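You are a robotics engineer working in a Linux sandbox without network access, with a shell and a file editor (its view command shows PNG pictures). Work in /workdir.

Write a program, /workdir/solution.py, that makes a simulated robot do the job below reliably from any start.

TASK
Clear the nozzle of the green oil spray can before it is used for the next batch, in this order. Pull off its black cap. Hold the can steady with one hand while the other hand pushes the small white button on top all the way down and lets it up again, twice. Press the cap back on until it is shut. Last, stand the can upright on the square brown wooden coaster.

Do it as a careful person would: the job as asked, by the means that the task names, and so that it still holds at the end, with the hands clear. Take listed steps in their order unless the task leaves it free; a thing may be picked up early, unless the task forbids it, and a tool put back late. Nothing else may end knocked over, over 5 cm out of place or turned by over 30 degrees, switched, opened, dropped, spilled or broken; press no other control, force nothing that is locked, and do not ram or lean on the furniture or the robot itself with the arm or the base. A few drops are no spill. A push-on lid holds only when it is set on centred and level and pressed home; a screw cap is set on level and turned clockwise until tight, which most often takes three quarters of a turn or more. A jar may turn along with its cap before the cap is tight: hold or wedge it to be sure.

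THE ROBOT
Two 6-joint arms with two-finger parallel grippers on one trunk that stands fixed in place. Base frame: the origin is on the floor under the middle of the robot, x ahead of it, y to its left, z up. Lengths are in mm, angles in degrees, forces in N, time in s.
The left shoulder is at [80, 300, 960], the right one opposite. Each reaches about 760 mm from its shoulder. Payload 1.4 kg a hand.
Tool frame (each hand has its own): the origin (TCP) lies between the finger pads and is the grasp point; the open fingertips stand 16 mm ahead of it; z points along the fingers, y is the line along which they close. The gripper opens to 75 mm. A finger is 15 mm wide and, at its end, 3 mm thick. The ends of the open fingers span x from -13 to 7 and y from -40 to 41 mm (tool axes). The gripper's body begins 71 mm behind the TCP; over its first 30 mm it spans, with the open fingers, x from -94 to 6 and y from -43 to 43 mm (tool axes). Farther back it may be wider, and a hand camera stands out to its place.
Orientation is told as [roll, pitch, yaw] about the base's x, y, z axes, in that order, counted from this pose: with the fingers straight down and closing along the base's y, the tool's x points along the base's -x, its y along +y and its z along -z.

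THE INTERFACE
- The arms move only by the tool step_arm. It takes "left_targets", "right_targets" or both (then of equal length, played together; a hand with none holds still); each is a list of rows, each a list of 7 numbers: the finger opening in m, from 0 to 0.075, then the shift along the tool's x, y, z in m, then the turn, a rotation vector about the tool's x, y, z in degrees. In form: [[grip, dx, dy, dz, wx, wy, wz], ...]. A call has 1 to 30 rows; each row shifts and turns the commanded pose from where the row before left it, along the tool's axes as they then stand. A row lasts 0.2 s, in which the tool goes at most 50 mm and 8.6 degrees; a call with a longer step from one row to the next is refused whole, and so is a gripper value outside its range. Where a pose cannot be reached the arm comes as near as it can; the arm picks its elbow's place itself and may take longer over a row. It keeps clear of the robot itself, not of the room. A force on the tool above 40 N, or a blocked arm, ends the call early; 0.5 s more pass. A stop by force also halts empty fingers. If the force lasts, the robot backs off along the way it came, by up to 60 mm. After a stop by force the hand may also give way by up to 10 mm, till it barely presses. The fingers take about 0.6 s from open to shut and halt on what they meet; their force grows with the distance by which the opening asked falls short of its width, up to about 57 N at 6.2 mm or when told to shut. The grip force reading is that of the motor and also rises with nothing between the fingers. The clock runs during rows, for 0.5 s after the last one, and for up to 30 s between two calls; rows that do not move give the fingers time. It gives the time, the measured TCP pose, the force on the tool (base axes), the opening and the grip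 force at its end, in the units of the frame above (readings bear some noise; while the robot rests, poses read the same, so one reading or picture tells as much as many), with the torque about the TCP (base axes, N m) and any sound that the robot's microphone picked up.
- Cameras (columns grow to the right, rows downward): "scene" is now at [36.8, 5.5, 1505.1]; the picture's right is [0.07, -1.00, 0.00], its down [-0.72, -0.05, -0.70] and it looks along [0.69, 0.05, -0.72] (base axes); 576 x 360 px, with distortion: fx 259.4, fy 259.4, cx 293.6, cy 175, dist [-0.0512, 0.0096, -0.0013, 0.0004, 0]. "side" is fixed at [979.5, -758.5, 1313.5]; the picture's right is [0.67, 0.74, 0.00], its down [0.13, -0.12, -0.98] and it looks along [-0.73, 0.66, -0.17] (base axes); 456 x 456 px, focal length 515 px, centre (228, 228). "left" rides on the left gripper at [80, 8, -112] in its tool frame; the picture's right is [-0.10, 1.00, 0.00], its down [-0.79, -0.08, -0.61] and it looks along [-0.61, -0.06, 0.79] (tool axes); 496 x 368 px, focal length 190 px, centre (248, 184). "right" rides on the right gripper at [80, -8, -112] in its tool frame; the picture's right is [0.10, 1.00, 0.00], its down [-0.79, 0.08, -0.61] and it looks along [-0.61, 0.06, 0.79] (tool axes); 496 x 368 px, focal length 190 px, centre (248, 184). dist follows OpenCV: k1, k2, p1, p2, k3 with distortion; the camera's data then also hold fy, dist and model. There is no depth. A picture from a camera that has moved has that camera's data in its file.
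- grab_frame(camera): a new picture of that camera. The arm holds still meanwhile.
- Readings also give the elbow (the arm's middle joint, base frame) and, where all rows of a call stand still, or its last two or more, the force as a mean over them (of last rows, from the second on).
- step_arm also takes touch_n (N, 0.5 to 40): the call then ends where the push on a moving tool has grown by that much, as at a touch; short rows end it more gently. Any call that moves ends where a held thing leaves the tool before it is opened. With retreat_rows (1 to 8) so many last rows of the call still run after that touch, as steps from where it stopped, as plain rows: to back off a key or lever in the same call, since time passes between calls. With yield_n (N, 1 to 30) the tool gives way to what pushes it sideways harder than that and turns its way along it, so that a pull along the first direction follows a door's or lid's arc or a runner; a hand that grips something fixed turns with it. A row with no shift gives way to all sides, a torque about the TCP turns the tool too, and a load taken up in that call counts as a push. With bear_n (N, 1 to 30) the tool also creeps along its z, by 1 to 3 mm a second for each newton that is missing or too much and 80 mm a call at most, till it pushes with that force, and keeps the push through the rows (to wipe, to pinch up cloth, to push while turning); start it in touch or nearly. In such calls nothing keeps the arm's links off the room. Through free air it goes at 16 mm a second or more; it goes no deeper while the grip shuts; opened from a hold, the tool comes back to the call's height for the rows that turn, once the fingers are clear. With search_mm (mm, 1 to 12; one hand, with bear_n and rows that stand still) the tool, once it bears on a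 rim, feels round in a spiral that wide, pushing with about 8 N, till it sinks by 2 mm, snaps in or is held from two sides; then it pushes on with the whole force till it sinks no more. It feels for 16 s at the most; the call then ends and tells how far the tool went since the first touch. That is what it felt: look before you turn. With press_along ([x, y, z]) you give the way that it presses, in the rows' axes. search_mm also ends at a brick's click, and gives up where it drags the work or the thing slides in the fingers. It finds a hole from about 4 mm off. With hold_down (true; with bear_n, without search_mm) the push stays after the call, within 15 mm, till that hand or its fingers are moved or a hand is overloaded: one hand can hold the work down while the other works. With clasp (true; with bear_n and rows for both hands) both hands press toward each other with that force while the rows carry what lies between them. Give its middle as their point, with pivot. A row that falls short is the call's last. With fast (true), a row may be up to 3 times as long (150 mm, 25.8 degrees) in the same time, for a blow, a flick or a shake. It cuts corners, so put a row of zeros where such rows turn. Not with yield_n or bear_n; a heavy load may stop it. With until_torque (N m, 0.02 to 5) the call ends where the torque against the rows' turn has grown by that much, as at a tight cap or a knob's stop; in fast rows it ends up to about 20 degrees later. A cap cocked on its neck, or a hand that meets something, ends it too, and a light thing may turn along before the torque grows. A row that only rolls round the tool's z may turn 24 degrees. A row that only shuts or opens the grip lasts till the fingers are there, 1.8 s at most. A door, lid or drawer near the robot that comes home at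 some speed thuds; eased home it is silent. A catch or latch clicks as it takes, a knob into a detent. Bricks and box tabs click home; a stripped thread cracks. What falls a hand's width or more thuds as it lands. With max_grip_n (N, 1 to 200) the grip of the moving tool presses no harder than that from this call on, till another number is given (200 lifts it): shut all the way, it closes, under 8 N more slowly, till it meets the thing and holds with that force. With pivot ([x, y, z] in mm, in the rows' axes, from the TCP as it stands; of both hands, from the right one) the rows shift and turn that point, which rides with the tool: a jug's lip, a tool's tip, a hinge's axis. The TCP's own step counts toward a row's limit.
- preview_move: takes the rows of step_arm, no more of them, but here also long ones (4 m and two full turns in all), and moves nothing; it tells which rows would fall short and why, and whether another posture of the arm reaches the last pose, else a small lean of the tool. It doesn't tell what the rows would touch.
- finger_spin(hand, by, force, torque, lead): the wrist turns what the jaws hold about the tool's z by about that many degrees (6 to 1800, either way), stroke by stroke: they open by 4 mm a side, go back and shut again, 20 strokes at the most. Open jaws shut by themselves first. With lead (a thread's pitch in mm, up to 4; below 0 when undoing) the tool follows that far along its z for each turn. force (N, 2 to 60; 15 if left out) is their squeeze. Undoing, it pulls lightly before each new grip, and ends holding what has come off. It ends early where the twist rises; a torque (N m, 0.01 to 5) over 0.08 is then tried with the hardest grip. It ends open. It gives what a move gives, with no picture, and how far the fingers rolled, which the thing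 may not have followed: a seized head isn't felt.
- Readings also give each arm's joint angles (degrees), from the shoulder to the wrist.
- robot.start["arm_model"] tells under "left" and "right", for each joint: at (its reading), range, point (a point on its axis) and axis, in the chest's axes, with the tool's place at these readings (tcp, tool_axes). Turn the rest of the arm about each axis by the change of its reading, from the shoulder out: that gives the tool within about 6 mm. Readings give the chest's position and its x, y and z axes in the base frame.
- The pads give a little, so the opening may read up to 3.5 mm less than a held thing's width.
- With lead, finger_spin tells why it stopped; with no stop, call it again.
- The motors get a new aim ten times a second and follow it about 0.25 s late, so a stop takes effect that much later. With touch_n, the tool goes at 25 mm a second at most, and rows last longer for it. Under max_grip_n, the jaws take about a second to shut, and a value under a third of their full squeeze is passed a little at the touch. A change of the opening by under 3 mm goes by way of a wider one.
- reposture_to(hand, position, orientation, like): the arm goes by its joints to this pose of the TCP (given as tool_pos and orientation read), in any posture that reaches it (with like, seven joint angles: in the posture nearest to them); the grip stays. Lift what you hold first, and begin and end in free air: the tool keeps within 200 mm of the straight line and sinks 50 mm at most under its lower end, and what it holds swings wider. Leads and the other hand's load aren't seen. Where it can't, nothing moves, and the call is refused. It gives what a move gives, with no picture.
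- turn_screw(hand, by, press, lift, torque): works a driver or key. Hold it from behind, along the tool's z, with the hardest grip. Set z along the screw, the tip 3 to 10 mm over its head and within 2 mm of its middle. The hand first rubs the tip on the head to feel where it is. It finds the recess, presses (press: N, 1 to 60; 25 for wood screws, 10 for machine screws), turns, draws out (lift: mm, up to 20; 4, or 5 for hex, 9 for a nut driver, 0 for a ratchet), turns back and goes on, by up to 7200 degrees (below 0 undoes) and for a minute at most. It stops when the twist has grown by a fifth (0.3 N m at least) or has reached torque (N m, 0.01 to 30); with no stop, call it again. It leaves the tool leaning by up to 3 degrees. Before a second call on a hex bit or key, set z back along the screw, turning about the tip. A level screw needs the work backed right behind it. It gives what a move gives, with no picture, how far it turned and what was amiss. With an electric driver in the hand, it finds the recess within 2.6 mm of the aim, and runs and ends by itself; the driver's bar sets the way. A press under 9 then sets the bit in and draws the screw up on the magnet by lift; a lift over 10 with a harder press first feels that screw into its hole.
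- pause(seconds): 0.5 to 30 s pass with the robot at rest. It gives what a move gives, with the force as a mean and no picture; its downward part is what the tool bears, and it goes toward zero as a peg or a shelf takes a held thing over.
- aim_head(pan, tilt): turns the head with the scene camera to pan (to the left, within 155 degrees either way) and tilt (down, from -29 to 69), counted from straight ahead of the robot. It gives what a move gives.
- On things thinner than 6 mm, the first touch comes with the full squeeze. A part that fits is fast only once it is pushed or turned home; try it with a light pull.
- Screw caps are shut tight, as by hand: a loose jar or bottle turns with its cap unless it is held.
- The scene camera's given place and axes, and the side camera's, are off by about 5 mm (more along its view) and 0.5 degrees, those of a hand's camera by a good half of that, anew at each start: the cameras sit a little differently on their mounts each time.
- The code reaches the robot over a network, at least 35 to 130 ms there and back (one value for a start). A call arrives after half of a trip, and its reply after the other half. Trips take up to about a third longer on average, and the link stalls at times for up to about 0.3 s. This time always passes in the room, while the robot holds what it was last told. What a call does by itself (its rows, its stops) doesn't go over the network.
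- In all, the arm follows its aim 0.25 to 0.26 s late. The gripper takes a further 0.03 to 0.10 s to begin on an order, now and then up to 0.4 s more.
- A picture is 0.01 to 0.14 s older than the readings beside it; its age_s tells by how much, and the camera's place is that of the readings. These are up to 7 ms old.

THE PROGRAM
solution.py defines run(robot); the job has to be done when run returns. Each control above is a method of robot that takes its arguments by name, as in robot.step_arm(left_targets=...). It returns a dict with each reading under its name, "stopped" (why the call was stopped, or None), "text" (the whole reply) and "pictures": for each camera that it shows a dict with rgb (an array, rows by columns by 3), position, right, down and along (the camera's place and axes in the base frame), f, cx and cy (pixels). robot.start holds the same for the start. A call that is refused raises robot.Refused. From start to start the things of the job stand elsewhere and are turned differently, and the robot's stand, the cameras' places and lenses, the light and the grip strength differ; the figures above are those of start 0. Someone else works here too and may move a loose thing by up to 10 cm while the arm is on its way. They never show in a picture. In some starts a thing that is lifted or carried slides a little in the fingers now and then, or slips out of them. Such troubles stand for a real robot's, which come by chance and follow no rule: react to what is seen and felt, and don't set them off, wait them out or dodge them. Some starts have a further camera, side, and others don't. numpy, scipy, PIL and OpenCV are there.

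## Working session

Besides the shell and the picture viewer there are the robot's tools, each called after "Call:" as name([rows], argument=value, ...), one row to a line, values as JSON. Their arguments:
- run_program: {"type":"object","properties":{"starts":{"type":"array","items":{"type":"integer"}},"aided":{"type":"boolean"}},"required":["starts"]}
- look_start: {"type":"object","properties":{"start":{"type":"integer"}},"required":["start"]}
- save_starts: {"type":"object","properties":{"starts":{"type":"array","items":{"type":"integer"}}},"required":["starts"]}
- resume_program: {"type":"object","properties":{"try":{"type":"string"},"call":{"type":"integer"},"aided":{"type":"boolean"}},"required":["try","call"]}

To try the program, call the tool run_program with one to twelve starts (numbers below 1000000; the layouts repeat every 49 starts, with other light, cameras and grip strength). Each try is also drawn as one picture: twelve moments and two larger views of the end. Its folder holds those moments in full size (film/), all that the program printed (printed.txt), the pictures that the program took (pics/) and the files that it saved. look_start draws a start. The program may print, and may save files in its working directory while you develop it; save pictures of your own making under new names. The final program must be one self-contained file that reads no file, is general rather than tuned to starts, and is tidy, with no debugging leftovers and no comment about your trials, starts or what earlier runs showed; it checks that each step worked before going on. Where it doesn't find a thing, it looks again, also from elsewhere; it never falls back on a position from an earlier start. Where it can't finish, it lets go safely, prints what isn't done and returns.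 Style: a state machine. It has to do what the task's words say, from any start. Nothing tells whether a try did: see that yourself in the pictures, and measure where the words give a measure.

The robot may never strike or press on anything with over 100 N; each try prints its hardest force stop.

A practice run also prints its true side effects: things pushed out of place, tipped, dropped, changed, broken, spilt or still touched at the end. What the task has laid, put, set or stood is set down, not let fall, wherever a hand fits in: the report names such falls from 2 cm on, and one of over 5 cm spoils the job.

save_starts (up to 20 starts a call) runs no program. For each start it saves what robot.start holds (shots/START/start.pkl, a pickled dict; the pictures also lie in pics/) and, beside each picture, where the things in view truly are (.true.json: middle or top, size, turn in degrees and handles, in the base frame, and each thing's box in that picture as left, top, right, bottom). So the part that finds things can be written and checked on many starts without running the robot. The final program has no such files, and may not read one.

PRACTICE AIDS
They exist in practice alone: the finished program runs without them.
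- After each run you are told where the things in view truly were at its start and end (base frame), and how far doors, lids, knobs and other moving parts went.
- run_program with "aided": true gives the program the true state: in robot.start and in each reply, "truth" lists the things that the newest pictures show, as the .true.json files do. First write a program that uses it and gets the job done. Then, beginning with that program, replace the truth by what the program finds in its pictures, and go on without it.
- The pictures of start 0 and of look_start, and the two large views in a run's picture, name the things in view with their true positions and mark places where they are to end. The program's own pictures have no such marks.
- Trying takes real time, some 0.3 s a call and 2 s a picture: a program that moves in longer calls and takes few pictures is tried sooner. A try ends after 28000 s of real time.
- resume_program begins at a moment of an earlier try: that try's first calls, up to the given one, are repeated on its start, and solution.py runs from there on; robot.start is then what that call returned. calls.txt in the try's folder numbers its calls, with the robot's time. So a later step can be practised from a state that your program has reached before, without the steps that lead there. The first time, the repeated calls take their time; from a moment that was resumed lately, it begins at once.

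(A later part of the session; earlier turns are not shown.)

```bash
cd /workdir && ls && cat build.py && wc -l src/*.py solution.py && cmp solution.py solution_v4_final.py && cat src/d_job.py
```

```text
__pycache__
build.py
calls.py
clear.py
dev
dev.txt
fing.py
kin.py
lg.py
mont.py
pics
pr.py
r2.py
runs
shots
show.py
shut.npy
solution.py
solution_v2_final.py
solution_v3_final.py
solution_v4_final.py
src
src_v1
src_v2
src_v3
src_v4
start0
stiff.py
stiff2.py
t1.py
t10.py
t11.py
t12.py
t13.py
t14.py
t15.py
t16.py
t17.py
t18.py
t19.py
t2.py
t3.py
t30.py
t31.py
t32.py
t33.py
t34.py
t35.py
t36.py
t37.py
t38.py
t39.py
t4.py
t40.py
t41.py
t42.py
t43.py
t44.py
t45.py
t46.py
t47.py
t5.py
t6.py
t7.py
t8.py
t9.py
tab.py
top.py
util.py
v
vt.py
import sys,re
parts=''.join(open(f'src/{n}.py').read() for n in('a_head','b_vision','c_arm','d_job'))
if len(sys.argv)>1 and sys.argv[1]=='final': open('solution.py','w').write(parts)
elif len(sys.argv)>1: open('solution.py','w').write(parts+open(sys.argv[1]).read())
else:
    job=open('src/d_job.py').read();job=job[job.index('# -- the states'):job.index('# -- the machine')]
    st=[n for n in re.findall(r'    def (\w+)\(self\):',job) if n!='run']
    open('solution.py','w').write(parts+f'\n_STATES={st}\n'+open('src/z_dev.py').read())
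    89 src/a_head.py
   336 src/b_vision.py
   224 src/c_arm.py
   460 src/d_job.py
    71 src/z_dev.py
  1109 solution.py
  2289 total


# ---------------------------------------------------------------- the job

# How a hand takes a thing: the tool point's height on its axis, how far short of the axis, the pitch.
Grasp = namedtuple("Grasp", "height short pitch")
HOLD_GRASP = Grasp(96.0, 7.0, 10.0)  # low enough to keep off the cap, pitched to keep the camera off the counter
CARRY_GRASP = Grasp(92.0, 3.0, 12.0)  # a little deeper, so that a can that rocks stays between the fingers
CAP_GRASP = Grasp(48.0, 7.0, 28.0)  # high enough to keep off the other hand's fingers
SEATED_CAP_GRASP = CAP_GRASP._replace(height=CAP_SEAT + CAP_GRASP.height)
ON_BUTTON = Grasp(BUTTON_TOP + 7.0, 0.0, 12.0)
FROM_AFAR, FROM_NEAR = (144, 86, 41, 0), (90, 35, 0)  # the distances at which a hand stops to look

# The hands work face to face at a spot near the counter's edge, where both are at their stiffest.
BRING_AZIMUTH, BUTTON_AZIMUTH, PARK_AZIMUTH = 75.0, -67.0, -45.0
HOLD_AZIMUTHS, CAP_AZIMUTHS = (100.0, 97.0, 94.0, 90.0), (-65.0, -61.0, -57.0, -53.0, -50.0)  # the best first
SPOT_TO_CAP_PLACE = np.array([5.0, 135.0, 0.0])
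CAN_WEIGHT = 2.6
CARRY_HEIGHT, CLEAR_OF_COASTER = 11.0, 22.0  # low, since a can that falls much farther topples
CARRY_STEP = 35.0
CLEAR_OF_BUTTON = 52.0
PAST_SEAT = 2.0  # a cap set on short of the middle cocks toward the hand
PRESSES = 2
MOST_STEPS, MOST_SETBACKS = 60, 6


def grasp_pose(thing, grasp, azimuth, standoff=0.0):
    level = turn_onto(UP, thing.up)
    R = level @ side_axes(azimuth, grasp.pitch)
    return Pose(thing.at(grasp.height) - grasp.short * level @ heading(azimuth) - standoff * R[:, 2], R)


def swung(pose, about, to, angle):
    """The pose, turned about the upright through one point and moved with it to another."""
    spin = turn(np.radians(angle) * UP)
    return Pose(to + spin @ (pose.p - about), spin @ pose.R)


def level_distance(a, b):
    return float(np.linalg.norm((a - b)[:2]))


def first_in_reach(hand, azimuths, pose_for, room):
    """The first of the azimuths whose pose leaves the joints this much room, or else the last."""
    return next((azimuth for azimuth in azimuths if hand.arm.margin(pose_for(azimuth)) >= room), azimuths[-1])


def sight(hand, pieces, guess, height, spread, least_score=0.45, most_lean=13):
    """Where the hand's camera sees a round thing that should be near the guess.

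    The spread is the doubt about the guess: sideways, along the axis, and in its lean.
    """
    view = hand.look()
    for doubt in (np.array(spread), np.maximum(spread, (16, 16, 5))):
        thing, score = RoundFit(view, pieces, guess, height, doubt, most_lean).solve()
        if score > least_score:
            return thing
    raise Setback(f"the {hand.name} hand does not see what it is after")


def close_in(hand, pieces, thing, grasp, azimuth, standoffs, raised=0.0):
    """Steers the hand up to a thing by its own camera; gives the thing as last seen."""
    def goal(standoff):
        return grasp_pose(thing, grasp, azimuth, standoff).shifted(raised * UP)

    if len(standoffs) > 3 and hand.arm.margin(goal(standoffs[0]).shifted(30 * UP)) < 10:
        standoffs = standoffs[1:]
    hand.reach(goal(standoffs[0]).shifted((30 - raised) * UP), within=5)
    spread = (14, 14, 4)
    for standoff in standoffs[1:]:
        thing = sight(hand, pieces, thing, grasp.height, spread)
        spread = (8, 5, 2.5)
        way, ahead = goal(standoff).p - hand.pose.p, goal(standoff).R[:, 2]
        if abs(way @ goal(standoff).R[:, 1]) > 8:
            hand.move(goal(standoff + way @ ahead), STEADY)
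        hand.reach(goal(standoff), STEADY, within=3 if standoff else 1.5)
    for _ in range(3):
        thing = sight(hand, pieces, thing, grasp.height, (5, 3, 2))
        if np.linalg.norm(goal(0).p - hand.pose.p) < 3 and angle_between(goal(0).R[:, 1], hand.pose.R[:, 1]) < 2:
            break
        hand.reach(goal(0), SLOW)
    return thing


class Load:
    """A thing in a hand. Poses are given as for the first grip; a slide in the fingers is made up for."""

    def __init__(self, hand, pieces, thing, grasp, azimuth, standoffs, weight=0.0):
        self.hand, self.pieces, self.height, self.weight = hand, pieces, grasp.height, weight
        self.thing = close_in(hand, pieces, thing, grasp, azimuth, standoffs)
        hand.set_grip(0)
        if not hand.holding:
            raise Setback(f"the {hand.name} hand closed to {hand.width:.0f} mm")
        self.taken_at = hand.pose
        self.first = self.now = self.thing.seen_from(self.taken_at)

    def facing(self, azimuth, place):
        """The hand at a place, turned to an azimuth, with the thing as upright as it stood."""
        return swung(self.taken_at, self.taken_at.p, place, azimuth - azimuth_of(self.taken_at.R[:, 2]))

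    def corrected(self, pose):
        R = pose.R @ turn_onto(self.now.up, self.first.up)
        return Pose(pose.p + pose.R @ self.first.foot - R @ self.now.foot, R)

    def seat(self):
        """Looks at how the thing sits in the fingers. If it has slid, then most likely downward."""
        hand = self.hand
        if not hand.holding:
            raise Setback(f"the {hand.name} hand has lost its load")
        guess = Axis(self.now.at(-15), self.now.up).carried_by(hand.pose)
        return sight(hand, self.pieces, guess, self.height, (3, 14, 3), 0.32, 45).seen_from(hand.pose)

    def has_slid(self):
        seen = self.seat()
        shift = seen.at(self.height) - self.now.at(self.height)
        slid = abs(shift @ self.now.up) > 8 or np.linalg.norm(shift) > 14 or angle_between(seen.up, self.now.up) > 8
        if slid:
            self.now = seen
        return slid

    def measure_foot(self):
        """Looks where the foot lies in the hand. Its lean is better known from how it stood, unless it has turned."""
        seen = self.seat()
        self.now = seen if angle_between(seen.up, self.now.up) > 8 else Axis(seen.foot, self.now.up)

    def carry(self, pose, speed=STEADY, within=3.0, look=True, trim=None):
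        """Moves the thing. A hand that ends up high may have been relieved of it, and looks in any case."""
        hand = self.hand
        for _ in range(3):
            hand.move(self.corrected(pose), speed, upward(self.weight), trim)
            look = look or not hand.holding or hand.pose.p[2] > hand.aim.p[2] + 5
            if not (look and self.has_slid()):
                break
        hand.settle(self.corrected(pose), within)

    def lift(self, height):
        """Lifts off without the upward trim that made up for friction on the way in."""
        self.carry(self.taken_at.shifted(height * UP), SLOW, within=4, trim=self.hand.trim * [1, 1, 0, 1, 1, 1])

    def lower(self, pose):
        """Lowers the thing till its stand bears it, and lets go."""
        self.hand.move(self.corrected(pose).shifted(-4 * UP), SLOW / 2)
        self.hand.move(force=upward(-1.0))
        self.hand.let_go()

    def set_down(self, pose):
        self.carry(pose.shifted(10 * UP), SLOW, within=2.0)
        self.lower(pose)

    def set_down_here(self):
        here = self.hand.pose
        self.lower(self.facing(azimuth_of(here.R[:, 2]), np.append(here.p[:2], self.taken_at.p[2])))


class Job:
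    """The state machine. Each state does one step, checks it, and names the next state."""

    def __init__(self, robot):
        self.body = Body(robot)
        self.left, self.right = self.body.left, self.body.right
        self.edge = self.can = self.coaster = self.cap_place = None  # as the head sees them
        self.can_for_left = None  # as the left hand sees it
        self.cap_azimuth = None
        self.carried_can = self.carried_cap = None
        self.capped, self.presses, self.shut, self.placed = True, 0, False, False
        self.setbacks = 0

    # -- things that several states do

    @property
    def can_pieces(self):
        return CAPPED_CAN if self.capped else CAN_BODY

    @staticmethod
    def home(hand):
        """Beside the hand's shoulder, clear of the work and of the head's view."""
        place = np.array([335.0, 1.1 * hand.arm.base[1], 1110.0])
        return Pose(place, side_axes(hand.arm.radial(place), 15))

    def go_home(self, hand):
        if hand.pose.p[2] < COUNTER_Z:
            hand.move(Pose(np.array([min(hand.aim.p[0], 300), hand.aim.p[1], 1015]), hand.aim.R))
        hand.move(self.home(hand), force=NO_FORCE, trim=np.zeros(6))

    def withdraw(self, hand):
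        hand.let_go()
        if np.linalg.norm(hand.pose.p - self.home(hand).p) > 40:
            hand.back_off(78)
            hand.step_toward(25 * UP)
            self.go_home(hand)

    def locate(self):
        """Finds the counter's edge, the coaster and the can from the head, and whether the cap is on, and straight."""
        for view in self.body.look_around():
            bare, bare_score = find_can(view, capped=False)
            coaster, coaster_score = find_coaster(view, bare.foot)
            stand = COUNTER_Z + COASTER_HEIGHT * (level_distance(bare.foot, coaster) < 55)
            can, can_score = find_can(view, True, stand)
            straight = can_score > max(0.45, 0.85 * bare_score)
            edge, edge_score = find_edge(view)
            if (straight or bare_score > 0.5) and coaster_score > 0.22 and edge_score > 0.1:
                self.can, self.coaster, self.edge = can if straight else bare, coaster, edge
                self.capped = straight or black_top(view, bare.foot[None])[0] > 0.55
                self.shut = self.shut and straight
                return
        raise Setback("the can or the coaster is not to be seen")

    def work_spot(self):
        spots = [np.array([self.edge + 62, y, COUNTER_Z]) for y in (100, 120, 140, 160, 180)]
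        return next((spot for spot in spots if level_distance(spot, self.coaster) > 115), spots[-1])

    @staticmethod
    def can_azimuth(hand, place, wish):
        """The azimuth nearest to the wish, up to 20 degrees off the radial, and the room that it leaves."""
        radial = hand.arm.radial(place)
        for lean in (20, 10, 0):
            azimuth = float(np.clip(np.clip(wish, radial - lean, radial + lean), -62, 62))
            a_little_beyond = grasp_pose(Axis(place + CLEAR_OF_COASTER * UP, UP), CARRY_GRASP, azimuth, -20)
            room = hand.arm.margin(a_little_beyond)
            if room > 20:
                break
        return azimuth, room

    def carry_can(self, hand, azimuth, place, end_azimuth):
        """Carries the can to above a place in short, low steps; gives the pose to set it down."""
        load = self.carried_can = Load(hand, self.can_pieces, self.can, CARRY_GRASP, azimuth, FROM_AFAR, CAN_WEIGHT)
        middle = load.taken_at.p + CARRY_GRASP.short * heading(azimuth)
        if level_distance(middle, self.can.foot) > 38:  # moved since the head saw it
            self.can = Axis(np.append(middle[:2], self.can.foot[2]), UP)
        way = place - self.can.foot
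        for share in np.linspace(0, 1, 2 + int(np.linalg.norm(way) / CARRY_STEP)):
            to_coaster = level_distance(self.can.foot + share * way, self.coaster)
            lift = COUNTER_Z + (CLEAR_OF_COASTER if to_coaster < 135 else CARRY_HEIGHT) - self.can.foot[2]
            if share == 0:
                load.lift(lift)
            else:
                over = middle + share * way * [1, 1, 0] + lift * UP
                load.carry(swung(load.taken_at, middle, over, share * (end_azimuth - azimuth)),
                           within=5, look=70 < to_coaster < 135)
        return swung(load.taken_at, middle, middle + way, end_azimuth - azimuth)

    def set_can_down(self, pose, place):
        self.carried_can.set_down(pose)
        self.carried_can, self.can = None, Axis(place, UP)

    def over_can(self, gap, standoff=0.0):
        """The left hand's pose with the held cap as upright as it was taken, this far above its seat.

        Higher up, the hand tips back: that spares reach and lifts the cap's far rim over the button.
        """
        cap, ahead = self.carried_cap, heading(self.cap_azimuth)
        level = cap.corrected(cap.facing(self.cap_azimuth, cap.taken_at.p)).R
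        R = turn(np.radians(np.interp(gap, (30, CLEAR_OF_BUTTON), (0, 12))) * np.cross(ahead, UP)) @ level
        return Pose(self.can_for_left.at(CAP_SEAT + gap) - R @ cap.now.foot + (PAST_SEAT - standoff) * ahead, R)

    def parking(self):
        """The left hand's pose with the held cap standing on the counter beside the can."""
        cap = self.carried_cap
        seat = cap.first.carried_by(cap.taken_at)
        foot = self.can_for_left.at(CAP_SEAT) + SPOT_TO_CAP_PLACE - CAP_SEAT * seat.up
        return swung(cap.taken_at, seat.foot, foot, PARK_AZIMUTH - azimuth_of(cap.taken_at.R[:, 2]))

    def left_is_over_can(self):
        return level_distance(self.left.pose.p, self.can_for_left.at(CAP_SEAT)) < 70

    # -- the states

    def get_ready(self):
        self.go_home(self.right)
        self.go_home(self.left)
        return self.survey

    def survey(self):
        self.locate()
        sounds = self.body.listen()
        self.shut = self.shut and sounds.rfind("pop") <= sounds.rfind("snap")
        if self.shut:
            self.placed = level_distance(self.can.foot, self.coaster) < 12
            return None if self.placed else self.stand_can
        return self.bring_can if level_distance(self.can.foot, self.work_spot()) > 25 else self.hold_can

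    def bring_can(self):
        hand, spot, end_azimuth = self.right, self.work_spot(), BRING_AZIMUTH
        azimuth, room = self.can_azimuth(hand, self.can.foot, end_azimuth)
        if room < 15 and self.can.foot[1] > 0:
            hand, end_azimuth = self.left, self.left.arm.radial(spot)
            azimuth, room = self.can_azimuth(hand, self.can.foot, end_azimuth)
        self.set_can_down(self.carry_can(hand, azimuth, spot, end_azimuth), spot)
        if hand is self.left:
            self.withdraw(hand)
        else:
            hand.back_off(78)
        return self.hold_can

    def hold_can(self):
        can = self.can_for_left = self.can
        self.cap_azimuth = first_in_reach(
            self.left, CAP_AZIMUTHS, lambda azimuth: grasp_pose(can, SEATED_CAP_GRASP, azimuth).shifted(70 * UP), 0)
        hold_azimuth = first_in_reach(
            self.right, HOLD_AZIMUTHS, lambda azimuth: grasp_pose(can, HOLD_GRASP, azimuth, FROM_NEAR[0]), 13)
        Load(self.right, self.can_pieces, can, HOLD_GRASP, hold_azimuth, FROM_NEAR)
        if self.capped:
            return self.pull_cap
        return self.press_button if self.presses < PRESSES else self.fetch_cap

    def pull_cap(self):
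        left, right = self.left, self.right
        cap = Load(left, CAPPED_CAN, self.can_for_left, SEATED_CAP_GRASP, self.cap_azimuth, FROM_NEAR)
        self.can_for_left, self.cap_place = cap.thing, self.can.foot + SPOT_TO_CAP_PLACE
        cap.pieces, cap.height = LOOSE_CAP, CAP_GRASP.height
        cap.first = cap.now = Axis(cap.first.at(CAP_SEAT), cap.first.up)
        for pull in (11, 14, 18, 23):
            self.body.play({left: left.pulse(upward(pull), upward(7)), right: right.pulse(upward(-pull), upward(-7))})
            if left.pose.p[2] > cap.taken_at.p[2] + 20:
                break
        else:
            raise Setback("the cap does not come off")
        if not left.holding:
            raise Setback("the fingers slid off the cap")
        self.capped, self.carried_cap = False, cap
        self.body.play({left: left.path(self.over_can(CLEAR_OF_BUTTON), force=NO_FORCE, count=6),
                        right: right.path(force=NO_FORCE, count=6)})
        return self.park_cap

    def park_cap(self):
        left, cap, parked = self.left, self.carried_cap, self.parking()
        self.cap_place = self.can.foot + SPOT_TO_CAP_PLACE
        if self.left_is_over_can():
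            left.reach(self.over_can(CLEAR_OF_BUTTON), STEADY, within=4)
            if cap.has_slid():
                left.reach(self.over_can(CLEAR_OF_BUTTON), STEADY, within=4)
            left.move(self.over_can(CLEAR_OF_BUTTON, 80), STEADY)
        cap.carry(parked.shifted(30 * UP))
        cap.set_down(parked)
        self.carried_cap = None
        left.back_off(60)
        sight(left, LOOSE_CAP, cap.first.carried_by(parked), CAP_GRASP.height, (8, 6, 3))
        self.go_home(left)
        return self.press_button if self.presses < PRESSES else self.fetch_cap

    def press_button(self):
        left = self.left
        left.set_grip(0)
        standoffs = (70, 30, 0)
        while self.presses < PRESSES:
            self.can_for_left = close_in(left, CAN_BODY, self.can_for_left, ON_BUTTON, BUTTON_AZIMUTH, standoffs, 15)
            above, standoffs = left.aim, (0,)
            left.move(above.shifted(-15 * UP), SLOW)
            self.body.listen()
            give = np.linalg.norm(left.arm.straining(left.aim, upward(-10)).p - left.aim.p) / 10
            self.body.play({left: left.pulse(upward(-24), upward(-min(15, 82 / give)))})
            clicked = "click" in self.body.listen()
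            left.move(force=NO_FORCE)
            left.reach(above, SLOW, within=3)
            if not (clicked and self.right.holding):
                raise Setback("the button did not click")
            self.presses += 1
        self.withdraw(left)
        return self.fetch_cap

    def fetch_cap(self):
        for view in self.body.look_around():
            cap, score = find_cap(view, self.cap_place)
            if score > 0.5:
                self.cap_place, radial = cap.foot, self.left.arm.radial(cap.foot)
                azimuth = np.clip(azimuth_of(self.can.foot - cap.foot), radial - 35, radial + 35)
                self.carried_cap = Load(self.left, LOOSE_CAP, cap, CAP_GRASP, azimuth, FROM_AFAR)
                self.carried_cap.carry(self.carried_cap.taken_at.shifted(25 * UP), SLOW)
                return self.shut_cap
        raise Setback("the cap is not to be seen")

    def shut_cap(self):
        left, cap = self.left, self.carried_cap
        left.reach(self.over_can(30, 85), STEADY, within=5)
        cap.measure_foot()
        self.can_for_left = sight(left, CAN_BODY, self.can_for_left, LABEL_TOP, (7, 5, 2))
        left.reach(self.over_can(CLEAR_OF_BUTTON, 70), STEADY, within=4)
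        left.reach(self.over_can(CLEAR_OF_BUTTON), STEADY, within=4)
        left.reach(self.over_can(24), SLOW, within=3)
        self.can_for_left = sight(left, CAN_BODY, self.can_for_left, LABEL_TOP, (5, 4, 2), 0.38)
        left.reach(self.over_can(16), SLOW)
        left.move(self.over_can(0), SLOW / 2)
        self.body.listen()
        self.body.play({left: left.pulse(upward(-20), upward(-5))})
        left.move(force=NO_FORCE)
        if "snap" not in self.body.listen():
            raise Setback("the cap did not snap shut")
        self.capped, self.shut, self.carried_cap = True, True, None
        return self.let_go

    def let_go(self):
        self.withdraw(self.left)
        self.withdraw(self.right)
        return self.survey

    def stand_can(self):
        hand = self.right
        end_azimuth, _ = self.can_azimuth(hand, self.coaster, hand.arm.radial(self.can.foot))
        azimuth, _ = self.can_azimuth(hand, self.can.foot, end_azimuth)
        place = self.coaster + COASTER_HEIGHT * UP
        pose = self.carry_can(hand, azimuth, place, end_azimuth)
        if level_distance(find_coaster(self.body.look("scene"), place)[0], place) > 30:
            self.carried_can.carry(self.carried_can.taken_at.shifted(CLEAR_OF_COASTER * UP))
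            raise Setback("the coaster is no longer where it was")
        self.set_can_down(pose, place)
        self.withdraw(hand)
        return self.survey

    def recover(self):
        """Puts down what the hands carry, so that the job can go on from a fresh look."""
        can, self.carried_can = self.carried_can, None
        if can and can.hand.holding:
            can.set_down_here()
        self.left.relax()
        self.right.relax()
        if self.carried_cap and self.left.holding:
            return self.park_cap
        self.carried_cap = None
        return self.let_go

    def leave_cap(self):
        """The last resort with the cap in hand: sets it down beside the can by feel alone."""
        if self.left_is_over_can():
            self.left.move(self.over_can(CLEAR_OF_BUTTON), STEADY)
            self.left.move(self.over_can(CLEAR_OF_BUTTON, 80), STEADY)
        self.left.move(self.carried_cap.corrected(self.parking()).shifted(25 * UP), STEADY)
        self.carried_cap.lower(self.parking())

    # -- the machine

    def attempt(self, state):
        try:
            return state()
        except (Setback, self.body.robot.Refused) as setback:
            print("Setback:", setback)
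            self.setbacks += 1
            return self.recover

    def give_up(self):
        if self.attempt(self.recover) == self.park_cap:
            self.attempt(self.leave_cap)
        self.attempt(lambda: self.withdraw(self.left))
        self.attempt(lambda: self.withdraw(self.right))

    def run(self):
        state = self.get_ready
        for _ in range(MOST_STEPS):
            state = self.attempt(state)
            if state is None or self.setbacks > MOST_SETBACKS:
                break
        if state:
            self.give_up()
        steps = {"pressing the button twice": self.presses == PRESSES, "shutting the cap": self.shut,
                 "standing the can on the coaster": self.placed}
        undone = [step for step, done in steps.items() if not done]
        print("Not done: " + ", ".join(undone) if undone else "Done.")


def run(robot):
    Job(robot).run()
```

```bash
cd /workdir && cat src/a_head.py src/c_arm.py && cat t47.py t44.py t35.py && ls runs | tail -8
```

```text
"""Clear the nozzle of the oil spray can: cap off, two presses, cap on, can onto the coaster.

The right hand holds the can, the left hand works the cap and the button.
Lengths are in mm, angles in degrees, forces in N.
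"""
from collections import namedtuple

import cv2
import numpy as np
from scipy.optimize import least_squares
from scipy.spatial.transform import Rotation

UP = np.array([0.0, 0.0, 1.0])
COUNTER_Z = 940.0

# The things. Heights on the can count from its foot.
CAN_RADIUS = 28.0
LABEL_TOP = 130.0
BAND_WIDTH = 6.0
CAP_RADIUS = 28.5
CAP_SEAT = 133.0
CAP_HEIGHT = 62.0
BUTTON_TOP = 167.0
COASTER_SIDE = 94.0
COASTER_HEIGHT = 9.0


# ---------------------------------------------------------------- geometry

def unit(v):
    return v / np.linalg.norm(v, axis=-1, keepdims=True)


def dot(a, b):
    return np.sum(a * b, axis=-1, keepdims=True)


def heading(azimuth):
    return np.array([np.cos(np.radians(azimuth)), np.sin(np.radians(azimuth)), 0.0])


def azimuth_of(v):
    return float(np.degrees(np.arctan2(v[1], v[0])))


def angle_between(a, b):
    return float(np.degrees(np.arccos(np.clip(unit(a) @ unit(b), -1, 1))))


def turn(rotation_vector):
    return Rotation.from_rotvec(rotation_vector).as_matrix()


def turn_vector(matrix):
    return Rotation.from_matrix(matrix).as_rotvec()


def turn_onto(a, b):
    """The shortest turn that takes the unit vector a to b."""
    axis = np.cross(a, b)
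    return turn(axis / max(np.linalg.norm(axis), 1e-12) * np.radians(angle_between(a, b)))


def side_axes(azimuth, pitch):
    """Tool axes with the fingers along the azimuth, pitched down, closing on the level."""
    z = heading(azimuth) * np.cos(np.radians(pitch)) - UP * np.sin(np.radians(pitch))
    y = heading(azimuth + 90)
    return np.column_stack([np.cross(y, z), y, z])


class Pose(namedtuple("Pose", "p R")):
    """Place and axes of a tool."""

    def shifted(self, shift):
        return Pose(self.p + shift, self.R)


class Axis(namedtuple("Axis", "foot up")):
    """A round thing: the middle of its foot and the way it points."""

    def at(self, height):
        return self.foot + height * self.up

    def seen_from(self, pose):
        return Axis(pose.R.T @ (self.foot - pose.p), pose.R.T @ self.up)

    def carried_by(self, pose):
        return Axis(pose.p + pose.R @ self.foot, pose.R @ self.up)


# ---------------------------------------------------------------- arms

class Kinematics:
    """The six joints of one arm, from the robot's own model. Angles are in radians here."""

    JOINTS = [0, 1, 3, 4, 5, 6]
    STIFFNESS = np.array([80.0, 80.0, 80.0, 10.0, 10.0, 10.0])  # N m per radian
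    USUAL = np.radians([0, 30, 80, 20, 90, 0])

    def __init__(self, model, chest):
        self.rest = np.radians(model["at"])[self.JOINTS]
        self.limits = np.radians(model["range"])[self.JOINTS]
        self.points = np.array(model["point"])[self.JOINTS] + chest
        self.axes = unit(np.array(model["axis"])[self.JOINTS])
        self.tool = Pose(np.array(model["tcp"]) + chest, turn(turn_vector(np.array(model["tool_axes"]).T)))
        self.base = self.points[0]

    def forward(self, joints):
        """The tool's pose, and its Jacobian (mm and radians)."""
        R, shift, axes, points = np.eye(3), np.zeros(3), [], []
        for point, axis, own in zip(self.points, self.axes, turn(self.axes * (joints - self.rest)[:, None])):
            axes.append(R @ axis)
            points.append(shift + R @ point)
            shift, R = shift + R @ (point - own @ point), R @ own
        pose = Pose(shift + R @ self.tool.p, R @ self.tool.R)
        return pose, np.hstack([np.cross(axes, pose.p - np.array(points)), axes]).T

    def inverse(self, pose):
        """Joint angles for a pose, or None where it is out of reach."""
        joints, scale = self.USUAL.copy(), np.array([1, 1, 1, 200, 200, 200.0])
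        for _ in range(40):
            reached, jacobian = self.forward(joints)
            miss = np.concatenate([pose.p - reached.p, turn_vector(pose.R @ reached.R.T)]) * scale
            if np.linalg.norm(miss) < 0.2:
                return joints
            jacobian = jacobian * scale[:, None]
            step = np.linalg.solve(jacobian.T @ jacobian + 20 * np.eye(6), jacobian.T @ miss)
            joints = np.clip(joints + step * min(1, 0.5 / np.abs(step).max()), *self.limits.T)
        return None

    def margin(self, pose):
        """Degrees left to the nearest joint limit or to the stretched elbow; -1 out of reach."""
        joints = self.inverse(pose)
        if joints is None:
            return -1.0
        room = np.degrees(np.minimum(joints - self.limits[:, 0], self.limits[:, 1] - joints))
        return float(min(room.min(), np.degrees(joints[2]) - 20))

    def straining(self, pose, force):
        """The pose to command so that the soft joints, held at the given pose, exert this force and torque."""
        joints = self.inverse(pose)
        if joints is None or not np.any(force):
            return pose
        before, jacobian = self.forward(joints)
        after, _ = self.forward(joints + jacobian.T @ (force * [1e-3, 1e-3, 1e-3, 1, 1, 1]) / self.STIFFNESS)
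        return Pose(pose.p + after.p - before.p, after.R @ before.R.T @ pose.R)

    def radial(self, place):
        return azimuth_of(place - self.base)


FAST, STEADY, SLOW = 28.0, 12.0, 6.0  # mm a row
OPEN = 75.0
GRIPPER_ROW = 250  # from this row on, a hand's camera sees its own gripper
NO_FORCE = np.zeros(6)
MOST_TRIM = np.array([8.0, 8.0, 20.0, *np.radians([2.5, 2.5, 2.5])])  # enough for sag and friction, too little to shove


def upward(newtons, torque=(0.0, 0.0, 0.0)):
    """A force along the upright, with a torque in N m."""
    return np.concatenate([newtons * UP, torque])


class Setback(Exception):
    """A step did not work out."""


class Hand:
    """Moves one tool to where it is to be read, allowing for the give of its joints."""

    def __init__(self, body, name):
        self.body, self.name = body, name
        start = body.robot.start
        self.arm = Kinematics(start["arm_model"][name], np.array(start["chest position"]))
        self.grip = OPEN
        self.sync()

    @property
    def pose(self):
        reading = self.body.reading
        R = Rotation.from_euler("xyz", reading[self.name + "_orientation"], degrees=True).as_matrix()
        return Pose(np.array(reading[self.name + "_tool_pos"], float), R * [-1, 1, -1])

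    @property
    def width(self):
        return self.body.reading[self.name + "_gripper_width"]

    @property
    def holding(self):
        return self.grip == 0 and 48 < self.width < 62

    def sync(self):
        """Takes the measured pose as the commanded one, as the robot does after a stop."""
        self.aim = self.command = self.pose
        self.trim, self.force = np.zeros(6), NO_FORCE

    def rows_to(self, pose):
        shift, spin = pose.p - self.command.p, turn_vector(self.command.R.T @ pose.R)
        count = int(max(np.linalg.norm(shift) / 48, np.linalg.norm(np.degrees(spin)) / 8.3)) + 1
        rows = [[self.grip / 1000, *((self.command.R @ turn(spin * k / count)).T @ shift / count / 1000),
                 *(np.degrees(spin) / count)] for k in range(count)]
        self.command = pose
        return rows

    def path(self, target=None, speed=FAST, force=None, trim=None, count=None):
        """Rows that go straight to the target and change to the force given, starting and ending gently."""
        target = self.aim if target is None else target
        force = self.force if force is None else force
        trim = self.trim if trim is None else trim
        shift, spin = target.p - self.aim.p, turn_vector(target.R @ self.aim.R.T)
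        count = count or 1 + int(max(np.linalg.norm(shift + trim[:3] - self.trim[:3]) / speed,
                                     np.linalg.norm(np.degrees(spin)) / (2 + speed / 9),
                                     np.linalg.norm(force - self.force) / 2))
        rows = []
        for share in (1 - np.cos(np.linspace(0, np.pi, count + 1)[1:])) / 2:
            offset = self.trim + share * (trim - self.trim)
            pose = Pose(self.aim.p + share * shift + offset[:3], turn(offset[3:]) @ turn(share * spin) @ self.aim.R)
            rows += self.rows_to(self.arm.straining(pose, self.force + share * (force - self.force)))
        self.aim, self.force, self.trim = target, force, trim
        return rows

    def still(self, count):
        return [[self.grip / 1000] + [0.0] * 6] * count

    def move(self, target=None, speed=FAST, force=None, trim=None):
        self.body.play({self: self.path(target, speed, force, trim)})

    def settle(self, target, within):
        """Works off what the readings show to be missing."""
        for _ in range(3):
            miss = np.concatenate([target.p - self.pose.p, turn_vector(target.R @ self.pose.R.T)])
            if np.linalg.norm(miss[:3]) < within and np.linalg.norm(np.degrees(miss[3:])) < within * 0.7:
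                break
            self.move(target, SLOW, trim=np.clip(self.trim + 0.9 * miss, -MOST_TRIM, MOST_TRIM))
        if np.linalg.norm(target.p - self.pose.p) > within + 9:
            raise Setback(f"the {self.name} hand does not get to its place")

    def reach(self, target, speed=FAST, force=None, within=1.5):
        far = np.linalg.norm(target.p - self.aim.p) > 150
        self.move(target, speed, force, trim=self.trim / 2 if far else None)
        self.settle(target, within)

    def pulse(self, peak, end):
        """Rows that raise the force to a peak, keep it a moment, and bring it down to the end value."""
        return self.path(force=peak, count=7) + self.still(2) + self.path(force=end, count=3)

    def relax(self):
        """Stops pushing, and stays where it is."""
        self.move(self.pose, STEADY, force=NO_FORCE)

        self.grip = opening
        self.body.play({self: self.still(2)})

    def let_go(self):
        if self.grip != OPEN:
            self.relax()
            self.set_grip(OPEN)

    def step_toward(self, shift):
        """Shifts the tool by as much of this as its joints allow."""
        for share in (1.0, 0.75, 0.5, 0.25):
            if self.arm.margin(self.aim.shifted(share * shift)) > 3:
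                return self.move(self.aim.shifted(share * shift), STEADY)

    def back_off(self, distance):
        self.step_toward(-distance * self.aim.R[:, 2])

    def look(self):
        view = self.body.look(self.name)
        view.hide_rows(GRIPPER_ROW)
        return view


class Body:
    """The robot's two hands, its cameras and its microphone."""

    def __init__(self, robot):
        self.robot, self.reading = robot, robot.start
        self.sounds = ""
        self.left, self.right = Hand(self, "left"), Hand(self, "right")

    def play(self, rows):
        """Plays each hand's rows together. A hand with fewer rows waits at its last."""
        length = max(map(len, rows.values()))
        rows = {hand: np.array(own + hand.still(length - len(own))).tolist() for hand, own in rows.items()}
        for first in range(0, length, 30):
            reply = self.robot.step_arm(**{hand.name + "_targets": own[first:first + 30] for hand, own in rows.items()})
            self.reading = reply
            self.sounds += "".join(line for line in reply["text"].splitlines() if "heard" in line)
            if reply["stopped"] or "out of reach" in reply["text"]:
                short = max(np.linalg.norm(hand.aim.p - hand.pose.p) for hand in rows)
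                for hand in rows:
                    hand.sync()
                if reply["stopped"] or short > 30:
                    raise Setback(reply["stopped"] or "a pose was out of reach")
                return

    def listen(self):
        """What has been heard since the last time of asking."""
        sounds, self.sounds = self.sounds, ""
        return sounds

    def look(self, camera):
        return View(self.robot.grab_frame(camera=camera)["pictures"][camera])

    def look_around(self):
        """Views of the counter from the head, turned another way for each."""
        for pan, tilt in ((-3, 47), (-18, 42), (15, 52)):
            if np.abs(np.subtract(self.reading["head pan, tilt"], (pan, tilt))).max() > 2:
                self.reading = self.robot.aim_head(pan=pan, tilt=tilt)
            yield self.look("scene")

import numpy as np,pickle,glob
exec(open('solution.py').read())
np.set_printoptions(precision=0,suppress=True,linewidth=200)
st=pickle.load(open(sorted(glob.glob('shots/*/start.pkl'))[0],'rb'))
K=Kinematics(st['arm_model']['right'],np.array(st['chest position']))
L=pickle.load(open('runs/050_start514/log.pkl','rb'))
for e in L:
    if e[0]=='call' and e[2]=='step_arm' and (49<=e[1]<=53 or 58<=e[1]<=76): r=e[3];print(e[1],np.array(r['right_tool_pos']),np.array(r['right_orientation']),np.array(r['right_joint angles']))
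for x in (400,450,480,510,530,555):
  c=Axis(np.array([x,100,940.]),UP)
  print(x,*[np.array([K.margin(grasp_pose(c,HOLD_GRASP,a,s).shifted(np.array(d))) for a in (100,97,94,90,86,82)]) for s,d in((90,[0,0,0]),(90,[15,0,30]),(0,[15,0,15]))])
import pickle,sys,glob,numpy as np
from scipy.spatial.transform import Rotation as Ro
np.set_printoptions(precision=1,suppress=True,linewidth=200)
for pat in sys.argv[1:]:
  for f in sorted(glob.glob(f'runs/{pat}_*/log.pkl')):
    L=pickle.load(open(f,'rb'));prev=75;out=[];fit=None
    for e in L:
        if e[0]=='fit' and e[2][0]=='right': fit=e[3]['out']
        if e[0]=='move' and e[2]=='right':
            d=e[3]
            if prev>65 and d['w']<62:
                p,R=d['pose'];u=R.T@fit[1];foot=R.T@(fit[0]-p);rim=foot+133*u
                out.append(f"{d['state'][0]} w{d['w']:.1f} rim x{rim[0]:.0f} z{rim[2]:.0f}")
            prev=d['w']
    print(f[5:-8],' | '.join(out[:6]))
import glob,re,sys,collections
for pat in sys.argv[1:]:
  for f in sorted(glob.glob(f'runs/{pat}_*/dev.txt')):
    st='';out=[]
    for l in open(f):
        m=re.match(r'#\d+ t=\d+ (\w+)',l)
        if m: st=m.group(1)
        if 'heard' in l:
            s=re.findall(r'heard: ([^\']*)',l)[0]
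            if (st,s) not in (('pull_cap','pop'),('press_button','click'),('shut_cap','snap')): out.append((l.split()[0],st,s))
    if out: print(f,out)
049_start518
049_start519
049_start520
049_start521
049_start522
049_start523
050_start514
050_start516
```

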